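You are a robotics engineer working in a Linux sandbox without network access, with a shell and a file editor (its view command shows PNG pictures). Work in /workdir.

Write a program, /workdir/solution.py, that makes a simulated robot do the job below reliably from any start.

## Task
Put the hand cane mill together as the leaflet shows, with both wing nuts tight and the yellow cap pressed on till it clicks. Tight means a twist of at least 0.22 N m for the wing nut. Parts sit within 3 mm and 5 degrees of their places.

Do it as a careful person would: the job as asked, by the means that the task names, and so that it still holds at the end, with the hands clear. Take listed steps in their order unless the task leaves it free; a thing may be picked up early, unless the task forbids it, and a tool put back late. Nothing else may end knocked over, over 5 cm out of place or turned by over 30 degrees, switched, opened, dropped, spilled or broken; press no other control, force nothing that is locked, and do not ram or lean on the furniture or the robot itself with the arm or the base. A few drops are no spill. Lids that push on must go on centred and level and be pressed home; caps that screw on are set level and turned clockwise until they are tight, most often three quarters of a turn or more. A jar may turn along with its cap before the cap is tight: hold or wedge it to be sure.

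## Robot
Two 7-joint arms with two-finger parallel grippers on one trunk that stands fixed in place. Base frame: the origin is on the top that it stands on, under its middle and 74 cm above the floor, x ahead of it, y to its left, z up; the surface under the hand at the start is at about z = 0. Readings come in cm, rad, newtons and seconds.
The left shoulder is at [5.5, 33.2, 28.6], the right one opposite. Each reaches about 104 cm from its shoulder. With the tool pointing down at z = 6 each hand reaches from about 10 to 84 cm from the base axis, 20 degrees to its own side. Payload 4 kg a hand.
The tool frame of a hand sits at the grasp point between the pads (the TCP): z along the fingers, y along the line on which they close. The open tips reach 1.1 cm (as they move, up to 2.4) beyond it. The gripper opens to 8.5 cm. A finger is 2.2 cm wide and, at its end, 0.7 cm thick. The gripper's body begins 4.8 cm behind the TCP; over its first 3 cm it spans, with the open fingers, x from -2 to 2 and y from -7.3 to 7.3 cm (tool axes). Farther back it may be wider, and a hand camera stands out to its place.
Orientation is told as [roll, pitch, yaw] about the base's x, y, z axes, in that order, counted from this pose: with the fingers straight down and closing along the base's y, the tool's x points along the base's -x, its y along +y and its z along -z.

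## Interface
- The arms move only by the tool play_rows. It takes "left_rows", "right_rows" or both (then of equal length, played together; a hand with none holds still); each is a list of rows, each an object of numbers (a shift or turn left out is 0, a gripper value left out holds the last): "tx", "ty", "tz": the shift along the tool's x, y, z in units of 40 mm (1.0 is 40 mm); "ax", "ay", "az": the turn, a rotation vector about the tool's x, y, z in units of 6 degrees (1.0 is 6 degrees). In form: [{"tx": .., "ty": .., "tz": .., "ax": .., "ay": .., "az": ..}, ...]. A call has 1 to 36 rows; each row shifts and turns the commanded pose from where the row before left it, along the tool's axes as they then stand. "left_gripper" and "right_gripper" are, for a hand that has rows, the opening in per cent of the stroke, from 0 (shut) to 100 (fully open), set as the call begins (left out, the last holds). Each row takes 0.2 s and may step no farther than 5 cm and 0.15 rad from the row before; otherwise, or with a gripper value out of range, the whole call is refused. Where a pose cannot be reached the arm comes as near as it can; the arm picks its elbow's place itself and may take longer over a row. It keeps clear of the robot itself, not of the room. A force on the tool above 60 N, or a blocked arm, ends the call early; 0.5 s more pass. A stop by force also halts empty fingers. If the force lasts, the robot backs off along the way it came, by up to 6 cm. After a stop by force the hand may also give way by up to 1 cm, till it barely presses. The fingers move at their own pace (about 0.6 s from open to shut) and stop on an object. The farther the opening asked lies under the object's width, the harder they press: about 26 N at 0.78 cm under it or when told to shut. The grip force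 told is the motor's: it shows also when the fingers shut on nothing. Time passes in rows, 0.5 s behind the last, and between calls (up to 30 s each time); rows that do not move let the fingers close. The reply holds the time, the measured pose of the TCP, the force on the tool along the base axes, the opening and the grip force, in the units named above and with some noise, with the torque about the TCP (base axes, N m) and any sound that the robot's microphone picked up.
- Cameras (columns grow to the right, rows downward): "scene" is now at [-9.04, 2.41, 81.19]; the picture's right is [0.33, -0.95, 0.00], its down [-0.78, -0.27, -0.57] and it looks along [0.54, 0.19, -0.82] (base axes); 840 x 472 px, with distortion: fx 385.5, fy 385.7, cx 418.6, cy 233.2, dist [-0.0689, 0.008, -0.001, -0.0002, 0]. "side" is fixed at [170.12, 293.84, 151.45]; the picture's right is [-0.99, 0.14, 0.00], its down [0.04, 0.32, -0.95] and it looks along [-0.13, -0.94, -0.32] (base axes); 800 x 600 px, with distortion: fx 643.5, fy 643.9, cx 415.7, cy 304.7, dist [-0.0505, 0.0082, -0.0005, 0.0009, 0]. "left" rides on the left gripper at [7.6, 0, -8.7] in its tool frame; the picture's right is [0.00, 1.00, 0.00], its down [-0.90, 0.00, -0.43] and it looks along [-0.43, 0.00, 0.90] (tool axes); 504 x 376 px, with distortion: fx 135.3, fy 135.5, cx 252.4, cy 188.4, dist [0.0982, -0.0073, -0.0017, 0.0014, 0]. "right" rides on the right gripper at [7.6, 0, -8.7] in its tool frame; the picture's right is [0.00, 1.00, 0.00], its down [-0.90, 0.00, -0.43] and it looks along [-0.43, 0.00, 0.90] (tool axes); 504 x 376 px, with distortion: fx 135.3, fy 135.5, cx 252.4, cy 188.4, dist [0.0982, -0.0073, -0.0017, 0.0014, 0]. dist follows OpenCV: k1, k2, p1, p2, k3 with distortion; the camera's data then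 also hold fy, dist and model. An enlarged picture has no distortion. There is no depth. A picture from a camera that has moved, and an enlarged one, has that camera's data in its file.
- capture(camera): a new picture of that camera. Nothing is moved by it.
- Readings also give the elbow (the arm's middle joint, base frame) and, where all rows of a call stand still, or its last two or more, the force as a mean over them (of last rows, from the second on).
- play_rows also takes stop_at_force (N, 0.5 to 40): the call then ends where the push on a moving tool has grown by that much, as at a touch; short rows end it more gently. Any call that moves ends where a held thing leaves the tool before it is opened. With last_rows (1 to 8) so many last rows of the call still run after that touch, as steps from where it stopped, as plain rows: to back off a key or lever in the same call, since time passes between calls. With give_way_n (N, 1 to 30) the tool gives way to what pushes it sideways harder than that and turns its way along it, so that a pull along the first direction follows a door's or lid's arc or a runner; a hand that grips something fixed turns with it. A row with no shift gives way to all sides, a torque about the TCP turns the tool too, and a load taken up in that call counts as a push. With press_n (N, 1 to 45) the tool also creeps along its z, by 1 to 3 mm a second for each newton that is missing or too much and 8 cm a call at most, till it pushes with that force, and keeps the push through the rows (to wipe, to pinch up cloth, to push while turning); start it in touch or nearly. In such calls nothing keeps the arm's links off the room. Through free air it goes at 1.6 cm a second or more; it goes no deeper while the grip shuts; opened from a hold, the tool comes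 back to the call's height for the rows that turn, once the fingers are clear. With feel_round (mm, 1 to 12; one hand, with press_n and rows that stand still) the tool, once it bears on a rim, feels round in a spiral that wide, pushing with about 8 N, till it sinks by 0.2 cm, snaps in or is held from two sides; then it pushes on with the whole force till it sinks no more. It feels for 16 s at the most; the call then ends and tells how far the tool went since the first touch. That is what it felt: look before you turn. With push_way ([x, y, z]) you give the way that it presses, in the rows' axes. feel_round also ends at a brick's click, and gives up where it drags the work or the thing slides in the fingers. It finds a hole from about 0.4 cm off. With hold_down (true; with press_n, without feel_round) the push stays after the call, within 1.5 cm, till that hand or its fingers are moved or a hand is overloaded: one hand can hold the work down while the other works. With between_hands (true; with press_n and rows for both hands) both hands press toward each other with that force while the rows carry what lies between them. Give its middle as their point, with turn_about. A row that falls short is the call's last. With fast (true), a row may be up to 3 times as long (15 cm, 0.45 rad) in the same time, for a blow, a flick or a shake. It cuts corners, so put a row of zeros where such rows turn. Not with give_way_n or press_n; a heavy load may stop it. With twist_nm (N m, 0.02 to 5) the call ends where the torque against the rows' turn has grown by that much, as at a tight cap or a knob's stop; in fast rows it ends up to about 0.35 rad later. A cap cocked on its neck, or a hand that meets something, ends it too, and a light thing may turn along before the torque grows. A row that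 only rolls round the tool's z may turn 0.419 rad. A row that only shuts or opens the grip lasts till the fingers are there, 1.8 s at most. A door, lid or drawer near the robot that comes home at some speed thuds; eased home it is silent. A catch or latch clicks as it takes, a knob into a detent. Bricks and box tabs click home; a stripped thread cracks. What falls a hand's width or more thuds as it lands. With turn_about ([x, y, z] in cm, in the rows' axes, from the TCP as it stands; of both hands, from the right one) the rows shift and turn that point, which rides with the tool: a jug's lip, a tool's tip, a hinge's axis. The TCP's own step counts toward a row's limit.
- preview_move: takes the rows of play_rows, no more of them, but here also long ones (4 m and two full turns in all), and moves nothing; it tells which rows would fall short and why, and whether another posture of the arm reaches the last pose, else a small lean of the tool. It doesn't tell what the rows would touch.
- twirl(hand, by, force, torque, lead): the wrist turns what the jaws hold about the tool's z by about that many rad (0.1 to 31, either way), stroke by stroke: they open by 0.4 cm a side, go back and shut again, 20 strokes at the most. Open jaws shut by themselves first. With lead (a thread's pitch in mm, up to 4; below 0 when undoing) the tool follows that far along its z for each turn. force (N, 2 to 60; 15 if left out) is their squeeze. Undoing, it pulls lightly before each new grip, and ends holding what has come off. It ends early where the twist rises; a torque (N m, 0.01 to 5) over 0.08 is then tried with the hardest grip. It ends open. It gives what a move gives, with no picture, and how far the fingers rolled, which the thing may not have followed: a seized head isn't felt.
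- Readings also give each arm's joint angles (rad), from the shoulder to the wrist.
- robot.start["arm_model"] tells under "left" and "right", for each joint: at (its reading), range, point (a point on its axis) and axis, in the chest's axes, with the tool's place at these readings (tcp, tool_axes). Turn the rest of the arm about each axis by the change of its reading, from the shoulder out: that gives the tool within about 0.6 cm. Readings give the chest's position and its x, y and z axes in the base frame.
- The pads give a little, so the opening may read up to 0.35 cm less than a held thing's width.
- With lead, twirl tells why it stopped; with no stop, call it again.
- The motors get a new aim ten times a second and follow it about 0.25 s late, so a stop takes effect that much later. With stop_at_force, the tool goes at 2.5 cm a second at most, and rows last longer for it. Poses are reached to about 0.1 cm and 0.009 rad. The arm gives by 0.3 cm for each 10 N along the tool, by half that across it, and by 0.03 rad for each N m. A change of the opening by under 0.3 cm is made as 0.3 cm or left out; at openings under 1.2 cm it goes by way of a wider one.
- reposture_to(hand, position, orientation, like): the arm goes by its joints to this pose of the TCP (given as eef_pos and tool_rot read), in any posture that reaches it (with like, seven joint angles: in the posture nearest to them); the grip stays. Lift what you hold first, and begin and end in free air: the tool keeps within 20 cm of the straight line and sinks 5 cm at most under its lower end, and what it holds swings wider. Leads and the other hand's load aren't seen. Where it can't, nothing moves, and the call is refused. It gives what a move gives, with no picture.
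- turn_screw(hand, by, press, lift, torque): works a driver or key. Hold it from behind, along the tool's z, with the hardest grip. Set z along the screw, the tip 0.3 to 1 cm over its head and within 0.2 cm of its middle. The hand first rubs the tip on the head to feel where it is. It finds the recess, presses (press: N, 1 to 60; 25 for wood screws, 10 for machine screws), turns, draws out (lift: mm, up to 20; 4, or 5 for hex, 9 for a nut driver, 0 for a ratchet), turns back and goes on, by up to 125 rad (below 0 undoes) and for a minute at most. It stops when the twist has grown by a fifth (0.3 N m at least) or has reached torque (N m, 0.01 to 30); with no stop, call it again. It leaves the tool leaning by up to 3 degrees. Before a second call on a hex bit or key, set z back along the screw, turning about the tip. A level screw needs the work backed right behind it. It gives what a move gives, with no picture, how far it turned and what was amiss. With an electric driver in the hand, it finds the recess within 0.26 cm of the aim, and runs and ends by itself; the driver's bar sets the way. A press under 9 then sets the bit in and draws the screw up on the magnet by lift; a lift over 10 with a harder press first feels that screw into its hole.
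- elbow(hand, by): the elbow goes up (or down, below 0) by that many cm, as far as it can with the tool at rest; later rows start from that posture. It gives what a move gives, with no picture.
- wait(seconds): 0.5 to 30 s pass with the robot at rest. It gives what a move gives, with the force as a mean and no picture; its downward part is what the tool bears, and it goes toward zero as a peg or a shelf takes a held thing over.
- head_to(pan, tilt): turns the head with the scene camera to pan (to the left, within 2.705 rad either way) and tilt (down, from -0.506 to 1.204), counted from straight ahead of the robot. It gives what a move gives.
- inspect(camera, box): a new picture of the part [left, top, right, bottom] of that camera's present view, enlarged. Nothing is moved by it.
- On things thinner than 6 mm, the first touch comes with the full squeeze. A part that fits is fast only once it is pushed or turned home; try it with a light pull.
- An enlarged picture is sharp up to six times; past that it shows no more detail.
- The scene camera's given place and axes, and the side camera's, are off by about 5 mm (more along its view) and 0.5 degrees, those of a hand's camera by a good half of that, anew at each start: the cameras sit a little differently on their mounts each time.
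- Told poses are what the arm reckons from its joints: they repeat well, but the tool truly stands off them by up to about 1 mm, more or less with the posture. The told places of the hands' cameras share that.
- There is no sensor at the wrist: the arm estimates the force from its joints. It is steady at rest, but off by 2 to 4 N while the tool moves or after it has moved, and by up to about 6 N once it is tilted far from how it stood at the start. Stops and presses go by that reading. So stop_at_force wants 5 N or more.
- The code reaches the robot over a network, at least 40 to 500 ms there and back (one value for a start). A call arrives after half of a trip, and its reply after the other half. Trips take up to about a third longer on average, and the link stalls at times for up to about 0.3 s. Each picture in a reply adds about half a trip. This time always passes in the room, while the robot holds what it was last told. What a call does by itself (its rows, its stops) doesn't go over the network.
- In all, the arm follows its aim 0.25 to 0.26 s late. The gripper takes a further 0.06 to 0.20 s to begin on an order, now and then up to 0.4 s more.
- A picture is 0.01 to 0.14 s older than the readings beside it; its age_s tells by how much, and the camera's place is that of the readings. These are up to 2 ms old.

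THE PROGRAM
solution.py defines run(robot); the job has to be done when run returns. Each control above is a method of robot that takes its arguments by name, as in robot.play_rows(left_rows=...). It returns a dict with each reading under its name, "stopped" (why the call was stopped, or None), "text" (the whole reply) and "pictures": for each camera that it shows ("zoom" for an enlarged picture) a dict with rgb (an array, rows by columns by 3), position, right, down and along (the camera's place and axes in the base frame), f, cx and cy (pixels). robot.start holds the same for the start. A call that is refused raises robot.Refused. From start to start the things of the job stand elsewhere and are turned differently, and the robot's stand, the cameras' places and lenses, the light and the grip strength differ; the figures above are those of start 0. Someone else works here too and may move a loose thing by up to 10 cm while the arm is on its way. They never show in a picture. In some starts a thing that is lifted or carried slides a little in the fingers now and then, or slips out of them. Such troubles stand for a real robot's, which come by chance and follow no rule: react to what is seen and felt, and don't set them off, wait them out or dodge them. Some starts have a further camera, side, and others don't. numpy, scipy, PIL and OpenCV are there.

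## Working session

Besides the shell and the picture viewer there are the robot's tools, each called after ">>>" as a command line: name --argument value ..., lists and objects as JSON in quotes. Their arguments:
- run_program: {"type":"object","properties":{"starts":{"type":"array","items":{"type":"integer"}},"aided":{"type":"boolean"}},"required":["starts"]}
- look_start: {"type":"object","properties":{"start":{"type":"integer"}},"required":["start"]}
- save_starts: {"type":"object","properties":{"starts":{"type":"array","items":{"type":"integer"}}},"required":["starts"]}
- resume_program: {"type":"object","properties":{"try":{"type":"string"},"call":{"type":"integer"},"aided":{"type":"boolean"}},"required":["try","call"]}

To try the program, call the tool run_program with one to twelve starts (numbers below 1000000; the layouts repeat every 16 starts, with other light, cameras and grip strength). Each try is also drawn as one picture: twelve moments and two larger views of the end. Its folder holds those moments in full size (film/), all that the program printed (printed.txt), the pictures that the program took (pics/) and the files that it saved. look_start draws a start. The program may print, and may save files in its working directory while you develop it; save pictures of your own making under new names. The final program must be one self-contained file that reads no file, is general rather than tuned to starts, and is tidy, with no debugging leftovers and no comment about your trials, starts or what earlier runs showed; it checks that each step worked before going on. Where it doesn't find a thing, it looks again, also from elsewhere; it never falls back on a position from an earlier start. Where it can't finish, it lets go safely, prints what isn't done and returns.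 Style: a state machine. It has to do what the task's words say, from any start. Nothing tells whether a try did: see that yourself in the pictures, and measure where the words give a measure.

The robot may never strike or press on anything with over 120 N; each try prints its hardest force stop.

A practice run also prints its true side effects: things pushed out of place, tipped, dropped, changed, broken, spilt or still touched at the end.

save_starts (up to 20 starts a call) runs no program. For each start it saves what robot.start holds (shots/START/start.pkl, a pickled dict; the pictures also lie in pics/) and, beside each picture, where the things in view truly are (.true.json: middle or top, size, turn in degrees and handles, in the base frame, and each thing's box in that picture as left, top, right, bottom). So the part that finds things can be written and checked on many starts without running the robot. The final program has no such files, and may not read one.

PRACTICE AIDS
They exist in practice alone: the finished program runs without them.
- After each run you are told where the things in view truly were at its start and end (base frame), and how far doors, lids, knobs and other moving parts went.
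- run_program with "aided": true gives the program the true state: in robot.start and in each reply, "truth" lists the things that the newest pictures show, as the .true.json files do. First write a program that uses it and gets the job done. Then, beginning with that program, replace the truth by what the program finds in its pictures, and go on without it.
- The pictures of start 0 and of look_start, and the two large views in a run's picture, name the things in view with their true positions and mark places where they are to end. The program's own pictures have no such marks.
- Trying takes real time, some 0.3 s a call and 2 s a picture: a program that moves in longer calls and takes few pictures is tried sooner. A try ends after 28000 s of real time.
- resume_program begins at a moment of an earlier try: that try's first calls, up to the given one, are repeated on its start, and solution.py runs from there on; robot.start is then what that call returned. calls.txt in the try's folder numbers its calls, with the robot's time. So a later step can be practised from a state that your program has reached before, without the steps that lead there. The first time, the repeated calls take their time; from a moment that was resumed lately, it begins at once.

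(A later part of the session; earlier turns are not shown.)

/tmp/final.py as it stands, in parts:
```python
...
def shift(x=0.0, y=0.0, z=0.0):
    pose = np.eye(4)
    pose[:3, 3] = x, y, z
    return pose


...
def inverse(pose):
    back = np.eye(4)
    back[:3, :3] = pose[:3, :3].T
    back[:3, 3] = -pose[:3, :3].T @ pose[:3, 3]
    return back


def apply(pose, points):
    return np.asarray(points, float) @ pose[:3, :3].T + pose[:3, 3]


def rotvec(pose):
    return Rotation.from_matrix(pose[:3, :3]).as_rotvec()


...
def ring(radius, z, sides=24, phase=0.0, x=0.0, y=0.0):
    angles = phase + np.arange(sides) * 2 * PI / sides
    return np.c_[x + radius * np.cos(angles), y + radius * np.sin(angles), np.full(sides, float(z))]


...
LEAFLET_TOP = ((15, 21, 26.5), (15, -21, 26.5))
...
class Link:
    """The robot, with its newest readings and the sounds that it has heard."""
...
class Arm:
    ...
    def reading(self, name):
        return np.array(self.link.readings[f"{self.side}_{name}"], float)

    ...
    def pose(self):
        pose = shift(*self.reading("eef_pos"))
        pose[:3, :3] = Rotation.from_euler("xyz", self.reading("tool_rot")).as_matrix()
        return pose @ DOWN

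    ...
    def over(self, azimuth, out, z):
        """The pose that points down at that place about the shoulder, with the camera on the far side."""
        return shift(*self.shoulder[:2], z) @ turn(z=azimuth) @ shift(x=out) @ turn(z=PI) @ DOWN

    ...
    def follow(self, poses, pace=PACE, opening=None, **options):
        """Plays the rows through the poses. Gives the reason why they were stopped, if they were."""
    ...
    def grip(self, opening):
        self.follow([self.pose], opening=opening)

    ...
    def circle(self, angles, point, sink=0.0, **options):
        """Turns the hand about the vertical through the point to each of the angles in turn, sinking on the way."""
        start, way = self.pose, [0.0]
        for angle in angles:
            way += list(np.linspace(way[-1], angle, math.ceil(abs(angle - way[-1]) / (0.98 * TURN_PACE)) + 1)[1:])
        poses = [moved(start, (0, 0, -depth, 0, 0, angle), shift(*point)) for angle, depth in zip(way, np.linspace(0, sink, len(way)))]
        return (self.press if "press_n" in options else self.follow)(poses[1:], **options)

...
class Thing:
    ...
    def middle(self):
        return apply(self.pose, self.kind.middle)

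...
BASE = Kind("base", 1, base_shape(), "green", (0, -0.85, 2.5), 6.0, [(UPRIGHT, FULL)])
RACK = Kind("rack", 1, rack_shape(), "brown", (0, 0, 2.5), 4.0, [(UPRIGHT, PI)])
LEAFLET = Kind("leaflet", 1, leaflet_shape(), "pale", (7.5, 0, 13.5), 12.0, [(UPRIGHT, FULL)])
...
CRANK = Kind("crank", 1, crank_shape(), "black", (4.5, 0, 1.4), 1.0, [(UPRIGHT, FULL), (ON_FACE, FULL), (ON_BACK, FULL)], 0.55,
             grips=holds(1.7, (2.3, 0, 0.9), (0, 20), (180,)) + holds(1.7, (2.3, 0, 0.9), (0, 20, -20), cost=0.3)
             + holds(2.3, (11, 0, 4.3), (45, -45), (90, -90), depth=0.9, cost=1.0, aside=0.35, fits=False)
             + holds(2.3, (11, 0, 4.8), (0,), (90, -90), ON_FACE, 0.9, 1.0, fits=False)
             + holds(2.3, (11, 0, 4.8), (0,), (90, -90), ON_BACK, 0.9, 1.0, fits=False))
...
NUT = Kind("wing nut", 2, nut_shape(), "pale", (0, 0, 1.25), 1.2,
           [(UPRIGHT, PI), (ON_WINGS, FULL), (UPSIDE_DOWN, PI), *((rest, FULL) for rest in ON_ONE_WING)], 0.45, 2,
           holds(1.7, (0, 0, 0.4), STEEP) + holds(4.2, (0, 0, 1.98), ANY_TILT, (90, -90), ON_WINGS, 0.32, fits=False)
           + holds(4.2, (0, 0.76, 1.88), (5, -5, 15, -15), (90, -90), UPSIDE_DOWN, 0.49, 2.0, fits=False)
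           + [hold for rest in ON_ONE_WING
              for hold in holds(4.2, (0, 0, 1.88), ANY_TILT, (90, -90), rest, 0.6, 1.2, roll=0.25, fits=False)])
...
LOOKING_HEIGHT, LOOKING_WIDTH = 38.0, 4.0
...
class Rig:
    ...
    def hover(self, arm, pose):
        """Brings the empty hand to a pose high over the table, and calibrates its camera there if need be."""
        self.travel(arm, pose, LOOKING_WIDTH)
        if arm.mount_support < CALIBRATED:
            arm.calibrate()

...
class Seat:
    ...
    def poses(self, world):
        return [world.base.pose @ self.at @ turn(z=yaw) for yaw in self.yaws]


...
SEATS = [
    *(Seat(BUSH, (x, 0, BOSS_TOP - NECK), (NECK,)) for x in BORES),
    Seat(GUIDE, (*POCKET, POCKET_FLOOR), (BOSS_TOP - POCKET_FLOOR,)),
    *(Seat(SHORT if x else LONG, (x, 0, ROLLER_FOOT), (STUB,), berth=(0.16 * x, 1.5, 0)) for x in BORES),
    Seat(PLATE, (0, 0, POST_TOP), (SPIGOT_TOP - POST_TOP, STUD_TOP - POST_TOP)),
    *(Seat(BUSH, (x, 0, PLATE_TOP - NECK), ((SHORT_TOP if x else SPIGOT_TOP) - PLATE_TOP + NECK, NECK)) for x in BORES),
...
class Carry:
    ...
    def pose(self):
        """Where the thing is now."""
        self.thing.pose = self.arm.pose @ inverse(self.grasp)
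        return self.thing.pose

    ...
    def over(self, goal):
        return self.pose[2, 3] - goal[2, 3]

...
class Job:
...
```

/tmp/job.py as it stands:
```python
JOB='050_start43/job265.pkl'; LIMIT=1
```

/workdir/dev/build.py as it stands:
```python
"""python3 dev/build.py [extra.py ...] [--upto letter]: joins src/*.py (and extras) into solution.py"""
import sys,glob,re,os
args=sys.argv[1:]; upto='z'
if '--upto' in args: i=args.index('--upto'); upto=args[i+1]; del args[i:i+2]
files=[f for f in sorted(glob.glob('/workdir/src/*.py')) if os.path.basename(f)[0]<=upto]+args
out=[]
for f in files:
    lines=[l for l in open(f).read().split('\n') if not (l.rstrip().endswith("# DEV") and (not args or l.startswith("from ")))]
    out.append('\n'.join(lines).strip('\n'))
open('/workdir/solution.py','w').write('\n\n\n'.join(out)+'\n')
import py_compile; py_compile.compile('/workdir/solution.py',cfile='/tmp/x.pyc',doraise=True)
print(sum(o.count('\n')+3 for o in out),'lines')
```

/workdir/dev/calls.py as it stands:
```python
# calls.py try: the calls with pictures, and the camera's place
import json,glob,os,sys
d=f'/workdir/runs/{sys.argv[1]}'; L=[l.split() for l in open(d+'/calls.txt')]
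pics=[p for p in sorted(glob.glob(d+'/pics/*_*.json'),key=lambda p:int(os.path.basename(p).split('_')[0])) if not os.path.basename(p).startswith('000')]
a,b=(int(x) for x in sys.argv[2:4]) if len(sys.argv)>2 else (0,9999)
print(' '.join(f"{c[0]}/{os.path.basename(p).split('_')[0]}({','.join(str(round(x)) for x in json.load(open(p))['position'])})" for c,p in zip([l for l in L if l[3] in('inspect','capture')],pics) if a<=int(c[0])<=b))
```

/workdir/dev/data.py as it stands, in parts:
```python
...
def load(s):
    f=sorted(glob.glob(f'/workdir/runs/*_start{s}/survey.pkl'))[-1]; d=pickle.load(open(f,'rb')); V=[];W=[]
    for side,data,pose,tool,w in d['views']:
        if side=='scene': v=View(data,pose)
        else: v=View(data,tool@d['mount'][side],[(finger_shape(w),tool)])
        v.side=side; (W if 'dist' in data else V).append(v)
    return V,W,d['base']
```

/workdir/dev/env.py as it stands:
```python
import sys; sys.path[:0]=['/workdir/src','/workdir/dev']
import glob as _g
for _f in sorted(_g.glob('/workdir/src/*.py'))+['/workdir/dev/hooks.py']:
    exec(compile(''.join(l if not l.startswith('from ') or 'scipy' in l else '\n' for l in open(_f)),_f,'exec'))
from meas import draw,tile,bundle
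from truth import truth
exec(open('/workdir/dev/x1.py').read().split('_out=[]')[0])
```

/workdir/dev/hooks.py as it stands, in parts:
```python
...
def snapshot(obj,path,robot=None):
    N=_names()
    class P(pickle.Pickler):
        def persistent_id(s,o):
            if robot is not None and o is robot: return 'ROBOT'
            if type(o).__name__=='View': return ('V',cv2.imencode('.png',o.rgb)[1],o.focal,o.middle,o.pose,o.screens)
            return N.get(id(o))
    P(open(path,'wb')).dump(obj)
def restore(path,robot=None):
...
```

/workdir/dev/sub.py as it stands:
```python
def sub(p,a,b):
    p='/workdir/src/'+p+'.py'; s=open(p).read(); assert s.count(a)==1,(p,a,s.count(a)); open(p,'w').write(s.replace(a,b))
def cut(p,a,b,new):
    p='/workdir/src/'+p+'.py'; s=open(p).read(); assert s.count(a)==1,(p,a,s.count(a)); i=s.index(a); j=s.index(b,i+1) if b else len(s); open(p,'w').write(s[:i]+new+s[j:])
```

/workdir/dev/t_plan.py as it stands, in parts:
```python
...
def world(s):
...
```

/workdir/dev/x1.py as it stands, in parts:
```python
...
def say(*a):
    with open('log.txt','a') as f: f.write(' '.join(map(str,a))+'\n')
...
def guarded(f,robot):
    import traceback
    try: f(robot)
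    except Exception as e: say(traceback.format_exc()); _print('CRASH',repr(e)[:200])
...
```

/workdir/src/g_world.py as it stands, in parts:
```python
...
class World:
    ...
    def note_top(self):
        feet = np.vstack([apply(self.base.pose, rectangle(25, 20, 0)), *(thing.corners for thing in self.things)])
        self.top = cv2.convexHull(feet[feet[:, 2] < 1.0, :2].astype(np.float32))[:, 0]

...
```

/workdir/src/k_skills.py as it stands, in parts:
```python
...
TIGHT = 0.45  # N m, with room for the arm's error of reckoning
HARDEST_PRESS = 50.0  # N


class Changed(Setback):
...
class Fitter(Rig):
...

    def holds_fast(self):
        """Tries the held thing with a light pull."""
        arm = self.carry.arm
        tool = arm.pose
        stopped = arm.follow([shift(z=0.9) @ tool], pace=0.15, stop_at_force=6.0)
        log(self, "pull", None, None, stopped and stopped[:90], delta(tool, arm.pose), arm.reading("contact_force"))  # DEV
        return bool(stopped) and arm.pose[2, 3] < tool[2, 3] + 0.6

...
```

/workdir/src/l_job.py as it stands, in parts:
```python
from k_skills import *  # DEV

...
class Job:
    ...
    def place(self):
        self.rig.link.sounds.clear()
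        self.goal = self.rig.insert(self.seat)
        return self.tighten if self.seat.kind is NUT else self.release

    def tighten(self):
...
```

```bash
cd /workdir; cat dev/x117.py; cat dev/hooks.py | head -60; cat dev/x1.py; cat dev/res.sh; python3 dev/calls.py 077_start138 540 9999; tail -50 runs/077_start138/calls.txt | awk '{printf "%s:%s:%s ", $1,$2,$4}'; sed -n 1,60p src/e_kinds.py
```

```text
def run(robot):
    def f(robot):
        st=pickle.load(open('/workdir/shots/5/start.pkl','rb'))
        robot.start.setdefault('arm_model',st['arm_model']); robot.start['pictures']={**st['pictures'],**{k:v for k,v in robot.start.get('pictures',{}).items() if k!='zoom'}}
        for k,v in st.items(): robot.start.setdefault(k,v)
        robot.start.update({k:v for k,v in robot.wait(seconds=0.5).items() if k!='pictures'})
        job=Job(robot); W=job.world
        for t in restore('/workdir/runs/054_start69/054_views.pkl')[0]:
            if t.kind in(BASE,RACK,LEAFLET): setattr(W,t.kind.name,t)
            else: W.loose.append(t)
        W.note_top()
        for a in W.arms: a.fence=apply(W.leaflet.pose,LEAFLET_TOP)
        for seat in SEATS[:12]:
            t=[t for t in W.loose if t.kind is seat.kind][0]; W.loose.remove(t); t.pose=seat.poses(W)[0]; t.rest=0; W.seated[seat]=t
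        W.loose=[t for t in W.loose if t.kind is not NUT]
        for t in W.loose:
            if t.kind is GEAR and t.middle[0]<35: t.pose=shift(55.3,49.8)@turn(z=math.radians(-153))
        W.arms[0].parked=True
        job.rig.hover(W.arms[1],W.arms[1].over(0.6,45,LOOKING_HEIGHT)); job.rig.hover(W.arms[0],W.arms[0].over(-0.6,35,LOOKING_HEIGHT))
        job.near=np.array([62,27,0.]); job.run(job.seek)
    guarded(f,robot)
import pickle,io,sys,time
np.set_printoptions(precision=2,suppress=True,linewidth=200)
def _names():
    g=globals(); return {id(v):k for k,v in g.items() if isinstance(v,(type,Kind,Shape)) or type(v).__name__=='function'}|{id(h):('H',k,i) for k,v in g.items() if isinstance(v,Kind) for i,h in enumerate(v.holds)}|{id(v.shape):('S',k) for k,v in g.items() if isinstance(v,Kind)}|{id(h):('E',i) for i,h in enumerate(g.get('SEATS',()))}
def snapshot(obj,path,robot=None):
    N=_names()
    class P(pickle.Pickler):
        def persistent_id(s,o):
            if robot is not None and o is robot: return 'ROBOT'
            if type(o).__name__=='View': return ('V',cv2.imencode('.png',o.rgb)[1],o.focal,o.middle,o.pose,o.screens)
            return N.get(id(o))
    P(open(path,'wb')).dump(obj)
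def restore(path,robot=None):
    g=globals()
    class U(pickle.Unpickler):
        def persistent_load(s,k):
            if k=='ROBOT': return robot
            if isinstance(k,str): return g[k]
            if k[0]=='V': return View(dict(rgb=k[1] if k[1].ndim==3 else cv2.imdecode(k[1],1),f=k[2],cx=k[3][0],cy=k[3][1]),k[4],k[5])
            if k[0]=='E': return g['SEATS'][k[1]]
            return g[k[1]].holds[k[2]] if k[0]=='H' else g[k[1]].shape
    return U(open(path,'rb')).load()
_call=Link.call
def _counted(self,control,**kw):
    self.n=getattr(self,'n',0)+1
    r=_call(self,control,**kw)
    for l in r['text'].splitlines():
        if l.startswith('heard') or (l.startswith('stopped') and 'as much as was asked' not in l and 'torque grew' not in l and 'it sank' not in l): say(self.n,'*',r['clock'],l[:170])
    return r
Link.call=_counted
def delta(a,b): return np.r_[(b[:3,3]-a[:3,3]),rotvec(b@inverse(a))*100].round(2)
Arm.fence=None
NOISE=0.0
def fmt(x):
    if isinstance(x,np.ndarray): return '['+' '.join(f'{v:.2f}'.replace('0.','.',1) if abs(v)<1 else f'{v:.1f}' for v in x)+']'
    return f'{x:.2f}' if isinstance(x,float) else str(x)
_out=[]
def say(*a):
    with open('log.txt','a') as f: f.write(' '.join(map(str,a))+'\n')
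_print=print
def print(*a,**k):
    say('!',*a)
    if not str(a[0]).startswith(('Setb','stray')): _print(*[str(x)[:110] for x in a],**k)
def log(rig,what,view,items,*values):
    say(rig.link.n,what,*map(fmt,values))
    if view is None: return
    im=cv2.resize(view.rgb,None,fx=1.5,fy=1.5,interpolation=cv2.INTER_CUBIC).copy()
    for shape,pose in items:
        _,px,_=view.trace(shape,pose,5.0,[o for o in items if o[0] is not shape])
        for u,v in (px+0.5)*1.5-0.5: cv2.circle(im,(int(round(u)),int(round(v))),1,(255,0,255),-1)
    cv2.imwrite(f'{rig.link.n:03d}_{what}.jpg',im[...,::-1])
    snapshot((view,items),f'{rig.link.n:03d}_{what}.pkl')
def save_job(job):
    s,job.setback=job.setback,None
    snapshot(job,f'job{job.rig.link.n:03d}.pkl',job.rig.link.robot); job.setback=s
def resume(path,robot):
    job=restore('/workdir/runs/'+path,robot); job.rig.link.readings.update(robot.start); return job
def guarded(f,robot):
    import traceback
    try: f(robot)
    except Exception as e: say(traceback.format_exc()); _print('CRASH',repr(e)[:200])
_run=run
def run(robot): guarded(_run,robot)
Link.n=0
#!/bin/bash
# dev/res.sh try call [limit] : build a solution that resumes the job snapshot
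echo "JOB='$1/job$(printf %03d $2).pkl'; LIMIT=${3:-999}" > /tmp/job.py; python3 /workdir/dev/build.py dev/hooks.py dev/x1.py /tmp/job.py dev/r.py
541/593(44,41,31) 545/597(43,41,27) 549/601(43,41,28) 552/604(27,47,20) 556/608(27,47,15) 559/611(40,35,36) 565/617(40,35,32) 568/620(40,35,31) 572/624(40,35,39) 575/628(41,70,15) 579/632(40,70,14) 582/635(40,18,36) 601/654(40,18,37)
554:1288.6:play_rows 555:1290.8:play_rows 556:1290.8:inspect 557:1295.4:play_rows 558:1296.6:play_rows 559:1296.6:inspect 560:1298.3:play_rows 561:1299.0:play_rows 562:1299.8:play_rows 563:1302.4:play_rows 564:1306.1:play_rows 565:1306.2:inspect 566:1307.8:play_rows 567:1310.8:play_rows 568:1310.8:inspect 569:1312.3:play_rows 570:1313.3:play_rows 571:1315.2:play_rows 572:1315.3:inspect 573:1321.2:play_rows 574:1327.7:play_rows 575:1327.8:inspect 576:1330.3:play_rows 577:1331.5:play_rows 578:1333.6:play_rows 579:1333.7:inspect 580:1339.4:play_rows 581:1340.6:play_rows 582:1340.7:inspect 583:1342.1:play_rows 584:1343.0:play_rows 585:1345.4:play_rows 586:1346.3:play_rows 587:1347.7:play_rows 588:1348.8:play_rows 589:1349.5:play_rows 590:1350.5:play_rows 591:1351.4:play_rows 592:1352.4:play_rows 593:1353.3:play_rows 594:1354.3:play_rows 595:1355.2:play_rows 596:1356.2:play_rows 597:1357.1:play_rows 598:1358.0:play_rows 599:1359.0:play_rows 600:1360.1:play_rows 601:1360.2:inspect 602:1365.4:play_rows 603:1366.6:play_rows from d_arm import *  # DEV


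# ----------------------------------------------------------------------------------------------
# The kinds of things: how they look, how they can lie and how they can be held
# ----------------------------------------------------------------------------------------------
class Hold:
    """The tool's pose in the frame of the thing that it holds, the width there, and how much worse it is than
    the best hold. lean and roll: how far the tool may stand from the vertical with it, and its closing line
    from the level. fits: whether it does for fitting the part."""

    def __init__(self, pose, width, cost, lean=1.27, roll=0.1, fits=True):
        self.pose, self.width, self.cost, self.lean, self.roll, self.fits = pose, width, cost, lean, roll, fits
        self.opening = round(width + 0.8, 1) if width else 0.0


def holds(width, point, tilts, turns=(0,), rest=np.eye(4), depth=0.0, cost=0.0, aside=0.0, **limits):
    """Holds on a thing in that rest that close along y, tilted about that line and turned about the
    vertical (in degrees). The pads' ends reach down to depth under the thing's point. They lie aside
    of it toward the hand, so that they also clear the table once the thing is laid over."""
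    found = []
    for tilt, about in itertools.product(np.radians(tilts), np.radians(turns)):
        above = shift(aside * np.sign(tilt), 0, 0.55 * (1 + abs(math.cos(tilt)) + abs(math.sin(tilt))) - depth)
        pose = shift(*point) @ inverse(rest) @ turn(z=about) @ above @ turn(y=tilt) @ DOWN @ shift(z=1.1 - tip_reach(width))
        found.append(Hold(pose, width, cost, **limits))
    return found


class Kind:
    """middle: the point that looks like its middle. spot: half the width of its patch of colour.
    rests: for each way of lying on the table, the tilt and the turn after which it looks the same.
    folds: in how many turns about its z it is the same to the hand."""

    def __init__(self, name, count, shape, colour, middle, spot, rests, fill=0.85, folds=1, grips=()):
        self.name, self.count, self.shape, self.colour = name, count, shape, colour
        self.middle, self.spot, self.fill = np.array(middle, float), spot, fill
        self.corners = np.vstack(shape.corners)
        self.radius = float(np.linalg.norm(self.corners - self.middle, axis=1).max())
        self.alike = np.array([turn(z=FULL * k / folds) for k in range(folds)])
        self.holds = list(grips)
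        self.rests = []
        for tilt, period in rests:
            x, y, _ = apply(tilt, self.middle)
            self.rests.append((shift(-x, -y, -apply(tilt, self.corners)[:, 2].min()) @ tilt, period))

    def cloud(self):
        return self.shape.cloud(1.0)

    def fine_cloud(self):
        return self.shape.cloud(0.25)

    def spread(self, rest):
        """How far it reaches from its middle over the table in that rest."""
        return float(np.linalg.norm(apply(self.rests[rest][0], self.corners)[:, :2], axis=1).max())

    def turns(self, rest, step):
        """Its poses in that rest about the origin, turned from each other by about step."""
        pose, period = self.rests[rest]
```

```bash
cd /workdir; sed -n '1,/if __name__/p' dev/t_plan.py; cat dev/r.py; sed -n '/def crank_shape/,/return/p;/def cap_shape/,/return/p' src/c_shapes.py; sed -n 1,20p src/c_shapes.py; grep -n "^CAP" -A3 src/e_kinds.py
```

```text
exec(open('/workdir/dev/env.py').read())
import glob,time
class FR:
    def __init__(s,n): s.start=pickle.load(open(f'/workdir/shots/{n}/start.pkl','rb'))
def world(s):
    link=Link(FR(s)); W=World([Arm(link,'left'),Arm(link,'right')])
    f=[f for d in sorted(glob.glob('/workdir/runs/*_start*')) if int(d.split('start')[-1])%16==s for f in (glob.glob(d+'/world.pkl') or sorted(glob.glob(d+'/0[345]?_views.pkl'))[:1])]
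    if not f: return None
    for t in restore(f[-1])[0]:
        if t.kind in(BASE,RACK,LEAFLET): setattr(W,t.kind.name,t)
        else: W.loose.append(t)
    if s==8:
        for t in W.loose:
            if t.kind is BUSH and t.rest==2: t.rest=0; t.pose=shift(44.22,8.34)
    W.note_top()
    for a in W.arms: a.fence=apply(W.leaflet.pose,LEAFLET_TOP)
    return W
tilt=lambda T:round(math.degrees(math.acos(min(1,-T[2,2]))))
def simulate(W):
    job=Job.__new__(Job); job.world=W; job.early=0; out=[]; n=0; slow=0
    while len(W.seated)<len(SEATS):
        t0=time.time(); cost,leg,th=job.best_step(); seat=job.seat; n+=1; slow=max(slow,time.time()-t0)
        if not np.isfinite(cost) or n>45:
            out.append(seat.kind.name+' FAIL'); n=0
            th=th or [t for t in W.loose if t.kind is seat.kind][0]
        elif leg.rest is not None or cost>2.5:
            out.append(f"{'*' if th.kind is not seat.kind else ''}{th.kind.name[:4]} {leg.arm.side[0]}{cost:.1f}{'D' if leg.dragged else ''}({tilt(th.pose@leg.grasp)}>{tilt(leg.end@leg.grasp)}{'' if leg.rest is None else 'r%d'%leg.rest})")
        if np.isfinite(cost) and leg.rest is not None and n: th.pose=leg.end; th.rest=leg.rest; continue
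        W.loose.remove(th); th.pose=seat.poses(W)[0]; W.seated[seat]=th
    return f'{slow:.0f}s '+'; '.join(out)
if __name__=='__main__':
_save,_count=save_job,[0]
def save_job(job):
    _save(job); _count[0]+=1
    if _count[0]>LIMIT: raise StopIteration('limit')
def run(robot):
    def f(robot):
        job=resume(JOB,robot); job.run(job.choose)
    guarded(f,robot)
def crank_shape():
    shape = Shape().lathe([(1.3, 0), (1.3, HUB_HEIGHT)]).box((1.0, 12.2), (-0.85, 0.85), (1.3, 2.0))
    shape.lathe([(0.77, 2.01), (1.15, 3.4), (1.15, 7.0), (0.8, 7.8)], x=11.0).lathe([(0.8, 0), (0.8, 1.29)], 6, False, x=11.0)
    return shape.outline(ring(0.6, HUB_HEIGHT, 6), UP).outline(ring(0.6, 0, 6), -UP)
def cap_shape():
    return Shape().lathe([(1.25, 0), (1.25, 1.9), (0.95, 2.2)]).outline(ring(0.42, 0), -UP)
from b_vision import *  # DEV


# ----------------------------------------------------------------------------------------------
# The shapes of the mill's parts and of the hand. A part's origin is under its middle or its bore.
# ----------------------------------------------------------------------------------------------
PITCH = 5.5  # from one roller to the next
POST = 12.5  # from the middle roller to a post
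BOSS_TOP, POST_TOP, STUD_TOP = 4.6, 14.2, 17.0
POCKET = (-2.75, -4.5)
POCKET_FLOOR = 3.2
NECK, FLANGE = 1.3, 1.2  # the heights of a bush's two steps
STUB, SHORT_HEX, LONG_HEX = 2.0, 15.4, 17.8  # where a roller's body begins and its hexagon ends
PLATE_THICKNESS = 1.4
RACK_TOP, RACK_HOLES = 2.7, (-8.5, 0.0, 8.5)
GEAR_HEIGHT, HUB_HEIGHT = 2.4, 2.15
LEAFLET_TOP = ((15, 21, 26.5), (15, -21, 26.5))


def rectangle(x, y, z, middle=(0.0, 0.0)):
115:CAP = Kind("cap", 1, cap_shape(), "yellow", (0, 0, 1.1), 1.2, [(UPRIGHT, 0), (UPSIDE_DOWN, 0), (ON_SIDE, FULL)], folds=24,
116-           grips=holds(2.5, (0, 0, 0.4), STEEP) + holds(2.5, (0, 0, 0.25), (45, -45), aside=0.35)
117-           + holds(2.5, (0, 0, 1.95), (0, 45, -45), rest=UPSIDE_DOWN, aside=0.35) + holds(2.5, (0, 0, 1.0), (0,), (0, 180), ON_SIDE, 0.9))
118-GEAR = Kind("gear", 3, gear_shape(), "red", (0, 0, 1.2), 2.8, [(UPRIGHT, PI / 3), (UPSIDE_DOWN, PI / 3), (ON_SIDE, FULL)], folds=6,
```

```bash
cd /workdir; python3 - <<'EOF'
exec(open('/workdir/dev/t_plan.py').read().split("if __name__")[0])
for s in range(16):
    snapshot(world(s).things,f'/workdir/dev/things{s}.pkl')
EOF
cat > dev/xcrank.py <<'EOF'
# resumes before the crank is taken (LAYOUT, SIDE given), and logs the truth after each move
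def run(robot):
    def f(robot):
        st=pickle.load(open(f'/workdir/shots/{LAYOUT}/start.pkl','rb'))
        robot.start.setdefault('arm_model',st['arm_model']); robot.start['pictures']={**st['pictures'],**{k:v for k,v in robot.start.get('pictures',{}).items() if k!='zoom'}}
        for k,v in st.items(): robot.start.setdefault(k,v)
        robot.start.update({k:v for k,v in robot.wait(seconds=0.5).items() if k!='pictures'})
        job=Job(robot); W=job.world
        for t in restore(f'/workdir/dev/things{LAYOUT}.pkl'):
            if t.kind in(BASE,RACK,LEAFLET): setattr(W,t.kind.name,t)
            else: W.loose.append(t)
        W.note_top()
        for a in W.arms: a.fence=apply(W.leaflet.pose,LEAFLET_TOP)
        for seat in SEATS[:16]:
            t=[t for t in W.loose if t.kind is seat.kind][0]; W.loose.remove(t); t.pose=seat.poses(W)[0]; t.rest=0; W.seated[seat]=t
        W.sort_rollers=lambda:None
        job.rig.hover(W.arms[1],W.arms[1].over(0.6,45,LOOKING_HEIGHT)); job.rig.hover(W.arms[0],W.arms[0].over(-0.6,35,LOOKING_HEIGHT))
        inner=Link.call
        def call(self,control,**kw):
            r=inner(self,control,**kw)
            T=r.get('truth')
            if T and job.leg:
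                T=T['things'] if isinstance(T,dict) else T
                say('     T',self.n,control,[(t['name'][:5],t['centre'],t['yaw'],t['tilt']) for t in T if t['name'] in('crank','long-shaft roller','shaft cap')],np.round(job.leg.arm.reading('contact_force'),1),np.round(job.leg.arm.reading('torque'),2))
            return r
        Link.call=call
        global save_job
        save_job=lambda job:None
        job.near=W.base.middle; job.run(job.choose)
        for c in('scene','left','right'):
            T=robot.capture(camera=c)['truth']; T=T['things'] if isinstance(T,dict) else T
            say(c,[(t['name'][:5],t['centre'],t['yaw'],t['tilt']) for t in T])
    guarded(f,robot)
EOF
echo "LAYOUT=10" > /tmp/job.py; python3 dev/build.py dev/hooks.py dev/x1.py /tmp/job.py dev/xcrank.py
```

```text
2318 lines
```

>>> resume_program --try "077_start138" --call 549 --aided true

```text
start 138: the program ran to its end; ended at 1394 s after 69 calls; force stops 0; side effects: none; picture: runs/078_start138/film.png
truly, at the start (base frame, cm): flanged bush middle [53.6, -13.0, 1.3], turned 103.0 degrees; flanged bush middle [54.2, 23.8, 1.3], turned 172.0 degrees; flanged bush middle [47.5, -23.7, 1.3], turned 90.0 degrees; flanged bush middle [33.9, -26.7, 1.3], turned 131.0 degrees; flanged bush middle [58.5, -3.9, 1.3], turned -67.0 degrees; flanged bush middle [60.9, -16.2, 1.3], turned 54.0 degrees; short-shaft roller middle [46.1, -8.9, 7.7], turned -5.0 degrees; gear middle [48.3, 62.6, 1.2], turned -24.0 degrees; long-shaft roller middle [51.0, 1.8, 9.4], turned -8.0 degrees; gear middle [47.8, 44.2, 1.2], turned 76.0 degrees; short-shaft roller middle [50.7, 11.5, 7.7], turned 47.0 degrees; gear middle [57.9, 40.8, 1.2], turned 49.0 degrees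; bearing plate middle [22.1, 23.7, 0.7], turned -119.0 degrees; crank middle [31.6, 47.2, 3.9], turned -177.0 degrees; cane guide middle [61.1, 66.7, 4.5], turned -104.0 degrees; wing nut middle [43.3, 51.3, 0.7], turned 9.0 degrees
truly, at the end (base frame, cm): short-shaft roller middle [40.0, 30.6, 11.5], turned 110.0 degrees; gear middle [40.0, 19.5, 18.0], turned 126.0 degrees; long-shaft roller middle [39.9, 25.1, 13.2], turned 96.0 degrees; gear middle [40.0, 30.6, 18.0], turned 43.0 degrees; short-shaft roller middle [40.0, 19.5, 11.5], turned 122.0 degrees; gear middle [39.9, 25.1, 18.0], turned 100.0 degrees; bearing plate middle [40.0, 25.0, 14.9], turned 90.0 degrees; crank middle [39.2, 30.8, 22.9], turned 96.0 degrees; cane guide middle [44.5, 22.3, 7.7], turned 91.0 degrees; wing nut middle [40.0, 12.5, 16.8], turned -151.0 degrees; wing nut middle [40.0, 37.5, 16.8], turned -87.0 degrees; shaft cap middle [39.8, 25.2, 22.6], turned 95.0 degrees; cane mill leaflet middle [10.3, 64.8, 13.3], turned 82.0 degrees
The mill is put together.
```

```bash
cd /workdir; cut -c1-230 runs/078_start138/log.txt
```

```text
10 CHOOSE 16 crank 3.23 ('crank', '[32.6 47.2 1.4]', 'left', False, 0, 0, None) 1292.90
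     T 11 play_rows [('long-', [40.1, 25.0, 13.2], 60.0, 0), ('crank', [31.6, 47.2, 3.9], -177.0, 0)] [-2.  -2.2 -0.1] [ 0.52 -0.57  0.04]
     T 12 play_rows [('long-', [40.1, 25.0, 13.2], 60.0, 0), ('crank', [31.6, 47.2, 3.9], -177.0, 0)] [ 0.4 -1.9  0.4] [ 0.42 -0.14 -0.08]
     T 13 inspect [('long-', [40.1, 25.0, 13.2], 60.0, 0), ('crank', [31.6, 47.2, 3.9], -177.0, 0)] [ 0.4 -1.9  0.4] [ 0.42 -0.14 -0.08]
13 sight 0.88 [.11 .01 .00 -.00 .00 -.28]
     T 14 play_rows [('long-', [40.1, 25.0, 13.2], 60.0, 0), ('crank', [31.6, 47.2, 3.9], -177.0, 0)] [-1.5 -1.4 -0.4] [ 0.18 -0.42 -0.01]
14 down [-.01 .00 -.02 .18 .41 .27]
     T 15 play_rows [('long-', [40.1, 25.0, 13.2], 60.0, 0), ('crank', [31.6, 47.2, 3.9], -177.0, 0)] [-2.  -1.2 -0.5] [ 0.19 -0.61 -0.03]
     T 16 play_rows [('long-', [40.1, 25.0, 13.2], 60.0, 0), ('crank', [31.6, 47.1, 6.9], -177.0, 0)] [-1.2 -1.5 -1.7] [ 0.33 -0.29 -0.29]
     T 17 inspect [('long-', [40.1, 25.0, 13.2], 60.0, 0), ('crank', [31.6, 47.1, 6.9], -177.0, 0)] [-1.2 -1.5 -1.7] [ 0.33 -0.29 -0.29]
17 check 0.87 [-.00 -.02 -.04 .01 .35 .16] 1.79 -1.70
     T 18 play_rows [('long-', [40.1, 25.0, 13.2], 60.0, 0), ('crank', [39.9, 30.6, 29.1], 90.0, 0)] [-1.1 -0.4 -2.7] [ 0.12 -0.37 -0.16]
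     T 19 play_rows [('long-', [40.1, 25.0, 13.2], 60.0, 0), ('crank', [40.0, 30.5, 28.5], 90.0, 0)] [-0.4 -0.9 -1.6] [ 0.1  -0.31 -0.05]
     T 20 inspect [('long-', [40.1, 25.0, 13.2], 60.0, 0), ('crank', [40.0, 30.5, 28.5], 90.0, 0)] [-0.4 -0.9 -1.6] [ 0.1  -0.31 -0.05]
20 check 0.90 [-.01 .02 -.01 -.14 -.10 -.13] 1.79 -1.60
20 aim 0.71 [-.05 .15 .01 -.00 .00 .11]
     T 21 play_rows [('long-', [40.1, 25.0, 13.2], 60.0, 0), ('crank', [39.9, 30.8, 26.8], 90.0, 0)] [-1.4 -0.7 -2.3] [ 0.12 -0.39  0.02]
     T 22 play_rows [('long-', [40.1, 25.0, 13.2], 60.0, 0), ('crank', [40.0, 30.7, 26.9], 90.0, 0)] [-0.5 -0.8 -2.1] [ 0.11 -0.28 -0.01]
     T 23 play_rows [('long-', [40.1, 25.0, 13.2], 60.0, 0), ('crank', [39.9, 30.8, 26.8], 90.0, 0)] [-1.3 -0.9 -2.5] [ 0.17 -0.38 -0.03]
     T 24 play_rows [('long-', [40.1, 25.0, 13.2], 60.0, 0), ('crank', [39.8, 30.7, 26.8], 90.0, 0)] [-1.3 -1.5 -2. ] [ 0.26 -0.34 -0.01]
24 line 3 [-.06 -.02 -.08 -.34 -.03 -.12]
     T 25 play_rows [('long-', [40.0, 25.0, 13.2], 60.0, 0), ('crank', [39.9, 30.6, 25.1], 90.0, 1)] [-1.4 -1.7  0.7] [ 0.23 -0.27 -0.09]
25 lower 2.10
     T 26 play_rows [('long-', [39.9, 25.1, 13.2], 99.0, 0), ('crank', [39.9, 30.7, 24.3], 90.0, 1)] [-1.1 -0.6  0.6] [ 0.01 -0.23 -0.28]
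26 wiggle None [-.01 .00 1.2 -.14 .07 -.52]
     T 27 inspect [('long-', [39.9, 25.1, 13.2], 99.0, 0), ('crank', [39.9, 30.7, 24.3], 90.0, 1)] [-1.1 -0.6  0.6] [ 0.01 -0.23 -0.28]
27 check 0.85 [-.00 .00 -.01 -.15 -.70 -.05] 1.79 0.60
     T 28 play_rows [('long-', [39.9, 25.1, 13.2], 99.0, 0), ('crank', [39.9, 30.7, 24.3], 90.0, 1)] [-0.6 -0.5 -2.7] [ 0.06 -0.12 -0.24]
28 lower 1.25
     T 29 play_rows [('long-', [39.9, 25.1, 13.2], 97.0, 1), ('crank', [39.7, 30.8, 23.2], 91.0, 1)] [-0.1 -0.7 -2.2] [ 0.1  -0.2  -0.17]
29 feel it sank and bears again, or is held from two  [-.12 .01 .24 -1.1 -.29 1.1]
     T 30 inspect [('long-', [39.9, 25.1, 13.2], 97.0, 1), ('crank', [39.7, 30.7, 23.2], 91.0, 1)] [-0.1 -0.7 -2.2] [ 0.1  -0.2  -0.17]
30 check 0.85 [.00 .00 -.01 .00 -.26 -.06] 1.79 -2.20
     T 31 play_rows [('long-', [39.9, 25.1, 13.2], 97.0, 0), ('crank', [39.8, 30.7, 23.0], 91.0, 1)] [-1.  -0.4 -1.4] [ 0.02 -0.23 -0.11]
31 lower 0.04
     T 32 play_rows [('long-', [39.9, 25.1, 13.2], 97.0, 1), ('crank', [39.8, 30.8, 23.0], 91.0, 2)] [ 0.  -0.7  0.8] [ 0.23 -0.13 -0.17]
     T 33 play_rows [('long-', [39.9, 25.1, 13.2], 97.0, 1), ('crank', [39.8, 30.8, 23.0], 91.0, 2)] [-1.4 -1.3 -0.5] [ 0.31 -0.22 -0.21]
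     T 34 inspect [('long-', [39.9, 25.1, 13.2], 97.0, 1), ('crank', [39.8, 30.8, 23.0], 91.0, 2)] [-1.4 -1.3 -0.5] [ 0.31 -0.22 -0.21]
34 sits 0.89 [.04 .05 .07 -2.3 -.70 .98]
34 CHOOSE 17 cap 0.62 ('cap', '[33.1 67.8 1.1]', 'left', False, 0, 0, None) 1341.70
     T 35 play_rows [('long-', [39.9, 25.1, 13.2], 97.0, 1), ('crank', [39.8, 30.8, 23.0], 91.0, 2)] [-0.4 -0.4  0.3] [ 0.13 -0.37 -0.2 ]
     T 36 play_rows [('long-', [39.9, 25.1, 13.2], 97.0, 1), ('crank', [39.8, 30.8, 23.0], 91.0, 2)] [-1.7 -1.3 -0.3] [ 0.22 -0.43  0.05]
     T 37 inspect [('long-', [39.9, 25.1, 13.2], 97.0, 1), ('crank', [39.8, 30.8, 23.0], 91.0, 2)] [-1.7 -1.3 -0.3] [ 0.22 -0.43  0.05]
37 sight 0.93 [.07 .01 .00 -.00 .00 .00]
     T 38 play_rows [('long-', [39.9, 25.1, 13.2], 97.0, 1), ('crank', [39.8, 30.8, 23.0], 91.0, 2)] [-0.7 -1.1  1.1] [ 0.35 -0.3   0.12]
38 down [.00 -.02 .05 -.32 .43 -.02]
     T 39 play_rows [('long-', [39.9, 25.1, 13.2], 97.0, 1), ('crank', [39.8, 30.8, 23.0], 91.0, 2)] [-0.4 -0.9  1.3] [ 0.27 -0.24 -0.01]
     T 40 play_rows [('long-', [39.9, 25.1, 13.2], 97.0, 1), ('crank', [39.8, 30.8, 23.0], 91.0, 2)] [-0.7  0.4 -1. ] [ 0.15 -0.35 -0.25]
     T 41 inspect [('long-', [39.9, 25.1, 13.2], 97.0, 1), ('crank', [39.8, 30.8, 23.0], 91.0, 2)] [-0.7  0.4 -1. ] [ 0.15 -0.35 -0.25]
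41 check 0.85 [-.06 .03 .03 -.10 -1.6 .41] 2.48 -1.00
     T 42 play_rows [('long-', [39.9, 25.1, 13.2], 97.0, 1), ('crank', [39.8, 30.8, 23.0], 91.0, 2)] [-0.1 -0.9 -0.3] [ 0.29 -0.29 -0.12]
     T 43 play_rows [('long-', [39.9, 25.1, 13.2], 97.0, 1), ('crank', [39.8, 30.8, 23.0], 91.0, 2)] [-1.6 -1.  -0.7] [ 0.31 -0.56  0.09]
     T 44 inspect [('long-', [39.9, 25.1, 13.2], 97.0, 1), ('crank', [39.8, 30.8, 23.0], 91.0, 2)] [-1.6 -1.  -0.7] [ 0.31 -0.56  0.09]
44 check 0.91 [.02 -.00 -.02 .04 .42 .01] 2.48 -0.70
44 aim 0.61 [-.07 .18 .01 -.00 -.00 -.20]
     T 45 play_rows [('long-', [39.9, 25.1, 13.2], 97.0, 1), ('crank', [39.8, 30.8, 23.0], 91.0, 2)] [-0.4 -0.4  0.6] [ 0.22 -0.13  0.02]
     T 46 play_rows [('long-', [39.9, 25.1, 13.2], 97.0, 1), ('crank', [39.8, 30.8, 23.0], 91.0, 2)] [-0.5 -0.6  0.9] [ 0.32 -0.14  0.02]
46 line 2 [-.03 -.03 .02 -.17 -.45 .94]
     T 47 play_rows [('long-', [39.9, 25.1, 13.2], 96.0, 0), ('crank', [39.6, 30.7, 22.9], 93.0, 2)] [-1.3 -0.1  7.5] [ 0.27 -0.31  0.01]
47 lower 0.09
     T 48 play_rows [('long-', [39.9, 25.1, 13.2], 96.0, 0), ('crank', [39.4, 30.8, 22.9], 95.0, 3)] [-1.1 -0.5  0.2] [ 0.21 -0.36 -0.02]
     T 49 play_rows [('long-', [39.9, 25.1, 13.2], 96.0, 0), ('crank', [39.3, 30.8, 22.9], 96.0, 3)] [-1.1  0.   0.5] [ 0.09 -0.34 -0.16]
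     T 50 play_rows [('long-', [39.9, 25.1, 13.2], 96.0, 0), ('crank', [39.3, 30.8, 22.9], 96.0, 3)] [-1.2 -1.2 -0.4] [ 0.23 -0.32 -0.22]
     T 51 play_rows [('long-', [39.9, 25.1, 13.2], 96.0, 0), ('crank', [39.3, 30.8, 22.9], 96.0, 3)] [-1.   0.   1.2] [ 0.08 -0.45  0.05]
     T 52 play_rows [('long-', [39.9, 25.1, 13.2], 96.0, 0), ('crank', [39.3, 30.8, 22.9], 96.0, 3)] [-0.9 -0.4  1.8] [ 0.16 -0.41  0.08]
     T 53 play_rows [('long-', [39.9, 25.1, 13.2], 96.0, 0), ('crank', [39.3, 30.8, 22.9], 96.0, 3)] [-0.4 -0.9  0.2] [ 0.25 -0.36  0.08]
     T 54 play_rows [('long-', [39.9, 25.1, 13.2], 96.0, 0), ('crank', [39.3, 30.8, 22.9], 96.0, 3)] [-1.1 -0.1  0.4] [ 0.17 -0.47  0.06]
     T 55 play_rows [('long-', [39.9, 25.1, 13.2], 96.0, 0), ('crank', [39.3, 30.8, 22.9], 96.0, 3)] [-1.2  0.1  4.3] [ 0.14 -0.48  0.05]
     T 56 play_rows [('long-', [39.9, 25.1, 13.2], 96.0, 0), ('crank', [39.3, 30.8, 22.9], 96.0, 3)] [-1.9 -0.2  8.7] [ 0.19 -0.44  0.07]
     T 57 play_rows [('long-', [39.9, 25.1, 13.2], 96.0, 0), ('crank', [39.4, 30.7, 22.9], 96.0, 3)] [-3.2  0.1 13.1] [ 0.16 -0.46  0.07]
     T 58 play_rows [('long-', [39.9, 25.1, 13.2], 96.0, 0), ('crank', [39.4, 30.7, 22.9], 96.0, 3)] [-2.8  0.1 17. ] [ 0.18 -0.46  0.05]
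     T 59 play_rows [('long-', [40.0, 25.1, 13.2], 96.0, 0), ('crank', [39.4, 30.7, 22.9], 96.0, 3)] [-4.1  0.4 21.7] [ 0.14 -0.39  0.04]
     T 60 play_rows [('long-', [40.0, 25.1, 13.2], 96.0, 0), ('crank', [39.4, 30.7, 22.9], 96.0, 3)] [-3.3 -0.3 23.4] [ 0.12 -0.43  0.03]
61 * 1386.0 heard: snap
     T 61 play_rows [('long-', [40.0, 25.1, 13.2], 96.0, 1), ('crank', [39.5, 30.7, 22.9], 96.0, 3)] [-4.2  0.8 26.3] [ 0.14 -0.27  0.06]
61 press ['heard: snap'] 25.10 [.18 -.12 -.73 .01 -.70 .00]
     T 62 play_rows [('long-', [39.9, 25.1, 13.2], 96.0, 0), ('crank', [39.2, 30.8, 22.9], 96.0, 3)] [-0.6 -0.1  0.5] [ 0.24 -0.23 -0.15]
     T 63 inspect [('long-', [39.9, 25.1, 13.2], 96.0, 0), ('crank', [39.2, 30.8, 22.9], 96.0, 3)] [-0.6 -0.1  0.5] [ 0.24 -0.23 -0.15]
63 sits 0.94 [-.03 .00 .01 .15 -.44 2.8]
     T 64 play_rows [('long-', [39.9, 25.1, 13.2], 96.0, 0), ('crank', [39.2, 30.8, 22.9], 96.0, 3)] [-0.3 -0.3  0.4] [ 0.24 -0.28 -0.13]
     T 65 play_rows [('long-', [39.9, 25.1, 13.2], 96.0, 0), ('crank', [39.2, 30.8, 22.9], 96.0, 3)] [ 0.  -0.8 -0.4] [ 0.37 -0.15 -0.08]
! The mill is put together.
scene [('flang', [39.9, 25.1, 15.5], -23.0, 0), ('flang', [40.1, 19.5, 15.6], 111.0, 0), ('flang', [40.0, 19.5, 4.6], 89.0, 0), ('flang', [40.0, 30.5, 15.6], -149.0, 0), ('flang', [40.0, 25.0, 4.6], -49.0, 0), ('flang', [40.0, 30.
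left [('flang', [39.9, 25.1, 15.5], -23.0, 0), ('flang', [40.1, 19.5, 15.6], 111.0, 0), ('flang', [40.0, 19.5, 4.6], 89.0, 0), ('flang', [40.0, 30.5, 15.6], -149.0, 0), ('flang', [40.0, 25.0, 4.6], -49.0, 0), ('flang', [40.0, 30.6
right [('short', [40.0, 30.6, 11.5], 110.0, 0), ('gear', [40.0, 19.5, 18.0], 126.0, 0), ('long-', [39.9, 25.1, 13.2], 96.0, 0), ('gear', [40.0, 30.6, 18.0], 43.0, 0), ('short', [40.0, 19.5, 11.5], 122.0, 0), ('gear', [39.9, 25.1, 
```

```bash
cd /workdir; cat > /tmp/ed.py <<'EOF'
exec(open('/workdir/dev/sub.py').read())
sub('k_skills','''    def holds_fast(self):''','''    def square_up(self, goal):
        """Turns the held crank to the goal's heading, by way of both ends of its play so that the shaft comes to stand in the middle."""
        carry = self.carry
        for angle in (HEX_PLAY, -HEX_PLAY, 0.0):
            carry.arm.circle([angle - rotvec(inverse(goal) @ carry.pose)[2]], carry.pose[:3, 3])

    def holds_fast(self):''')
sub('k_skills','''HARDEST_PRESS = 50.0  # N
''','''HARDEST_PRESS = 50.0  # N
HEX_PLAY = 0.11  # how far the crank turns either way before its shaft follows
''')
sub('l_job','''        return self.tighten if self.seat.kind is NUT else self.release
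''','''        return {NUT: self.tighten, CRANK: self.square_up}.get(self.seat.kind, self.release)

    def square_up(self):
        self.rig.square_up(self.goal)
        return self.release
''')
EOF
python3 /tmp/ed.py
cat > dev/xplay.py <<'EOF'
_finish=Job.finish
def finish(job):
    rig,leg=job.rig,job.leg; arm=leg.arm; R=rig.link.robot
    def tr(what):
        T=R.capture(camera=arm.side)['truth']; T=T['things'] if isinstance(T,dict) else T
        say('  P',what,np.round(arm.pose[:3,3],3).tolist(),np.round(arm.reading('contact_force'),1),[(t['name'][:5],t['centre'],t['yaw'],t['tilt']) for t in T if t['name'] in('crank','shaft cap','bearing plate')])
    tr('end')
    tool=job.goal@leg.grasp
    arm.follow([shift(z=3)@tool,tool],pace=1.0); arm.grip(0); tr('held')
    for r in (0.3,0.5):
        for push in ring(r,0,8):
            arm.follow([shift(*push)@tool]); tr(np.round(push[:2],2))
    arm.follow([tool]); tr('back'); arm.grip(leg.hold.opening); tr('open'); arm.follow([shift(z=4)@tool]); tr('up')
    return _finish(job)
Job.finish=finish
EOF
sed -i 's/if T and job.leg:/if T and job.leg and control=="play_rows" and job.todo and job.rig.link.n>FROM:/' dev/xcrank.py
echo "LAYOUT=10; FROM=24" > /tmp/job.py; python3 dev/build.py dev/hooks.py dev/x1.py /tmp/job.py dev/xcrank.py dev/xplay.py
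```

```text
2346 lines
```

>>> resume_program --try "077_start138" --call 549 --aided true

```text
start 138: the program ran to its end; ended at 1415 s after 111 calls; force stops 0; side effects: none; picture: runs/079_start138/film.png
truly, at the start (base frame, cm): flanged bush middle [53.6, -13.0, 1.3], turned 103.0 degrees; flanged bush middle [54.2, 23.8, 1.3], turned 172.0 degrees; flanged bush middle [47.5, -23.7, 1.3], turned 90.0 degrees; flanged bush middle [33.9, -26.7, 1.3], turned 131.0 degrees; flanged bush middle [58.5, -3.9, 1.3], turned -67.0 degrees; flanged bush middle [60.9, -16.2, 1.3], turned 54.0 degrees; short-shaft roller middle [46.1, -8.9, 7.7], turned -5.0 degrees; gear middle [48.3, 62.6, 1.2], turned -24.0 degrees; long-shaft roller middle [51.0, 1.8, 9.4], turned -8.0 degrees; gear middle [47.8, 44.2, 1.2], turned 76.0 degrees; short-shaft roller middle [50.7, 11.5, 7.7], turned 47.0 degrees; gear middle [57.9, 40.8, 1.2], turned 49.0 degrees; bearing plate middle [22.1, 23.7, 0.7], turned -119.0 degrees; crank middle [31.6, 47.2, 3.9], turned -177.0 degrees; cane guide middle [61.1, 66.7, 4.5], turned -104.0 degrees; wing nut middle [43.3, 51.3, 0.7], turned 9.0 degrees
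truly, at the end (base frame, cm): flanged bush middle [40.1, 19.5, 15.6], turned 111.0 degrees; short-shaft roller middle [40.0, 30.6, 11.5], turned 110.0 degrees; gear middle [40.0, 19.5, 18.0], turned 126.0 degrees; long-shaft roller middle [40.0, 25.1, 13.2], turned 93.0 degrees; gear middle [40.0, 30.6, 18.0], turned 43.0 degrees; short-shaft roller middle [40.0, 19.5, 11.5], turned 122.0 degrees; gear middle [40.0, 25.2, 18.0], turned 94.0 degrees; bearing plate middle [40.0, 25.0, 14.9], turned 90.0 degrees; crank middle [39.7, 30.9, 22.8], turned 93.0 degrees; cane guide middle [44.5, 22.3, 7.7], turned 91.0 degrees; wing nut middle [40.0, 12.5, 16.8], turned -151.0 degrees; wing nut middle [40.0, 37.5, 16.8], turned -87.0 degrees; shaft cap middle [40.0, 25.3, 22.7], turned 95.0 degrees; cane mill leaflet middle [10.3, 64.8, 13.3], turned 82.0 degrees
The mill is put together.
```

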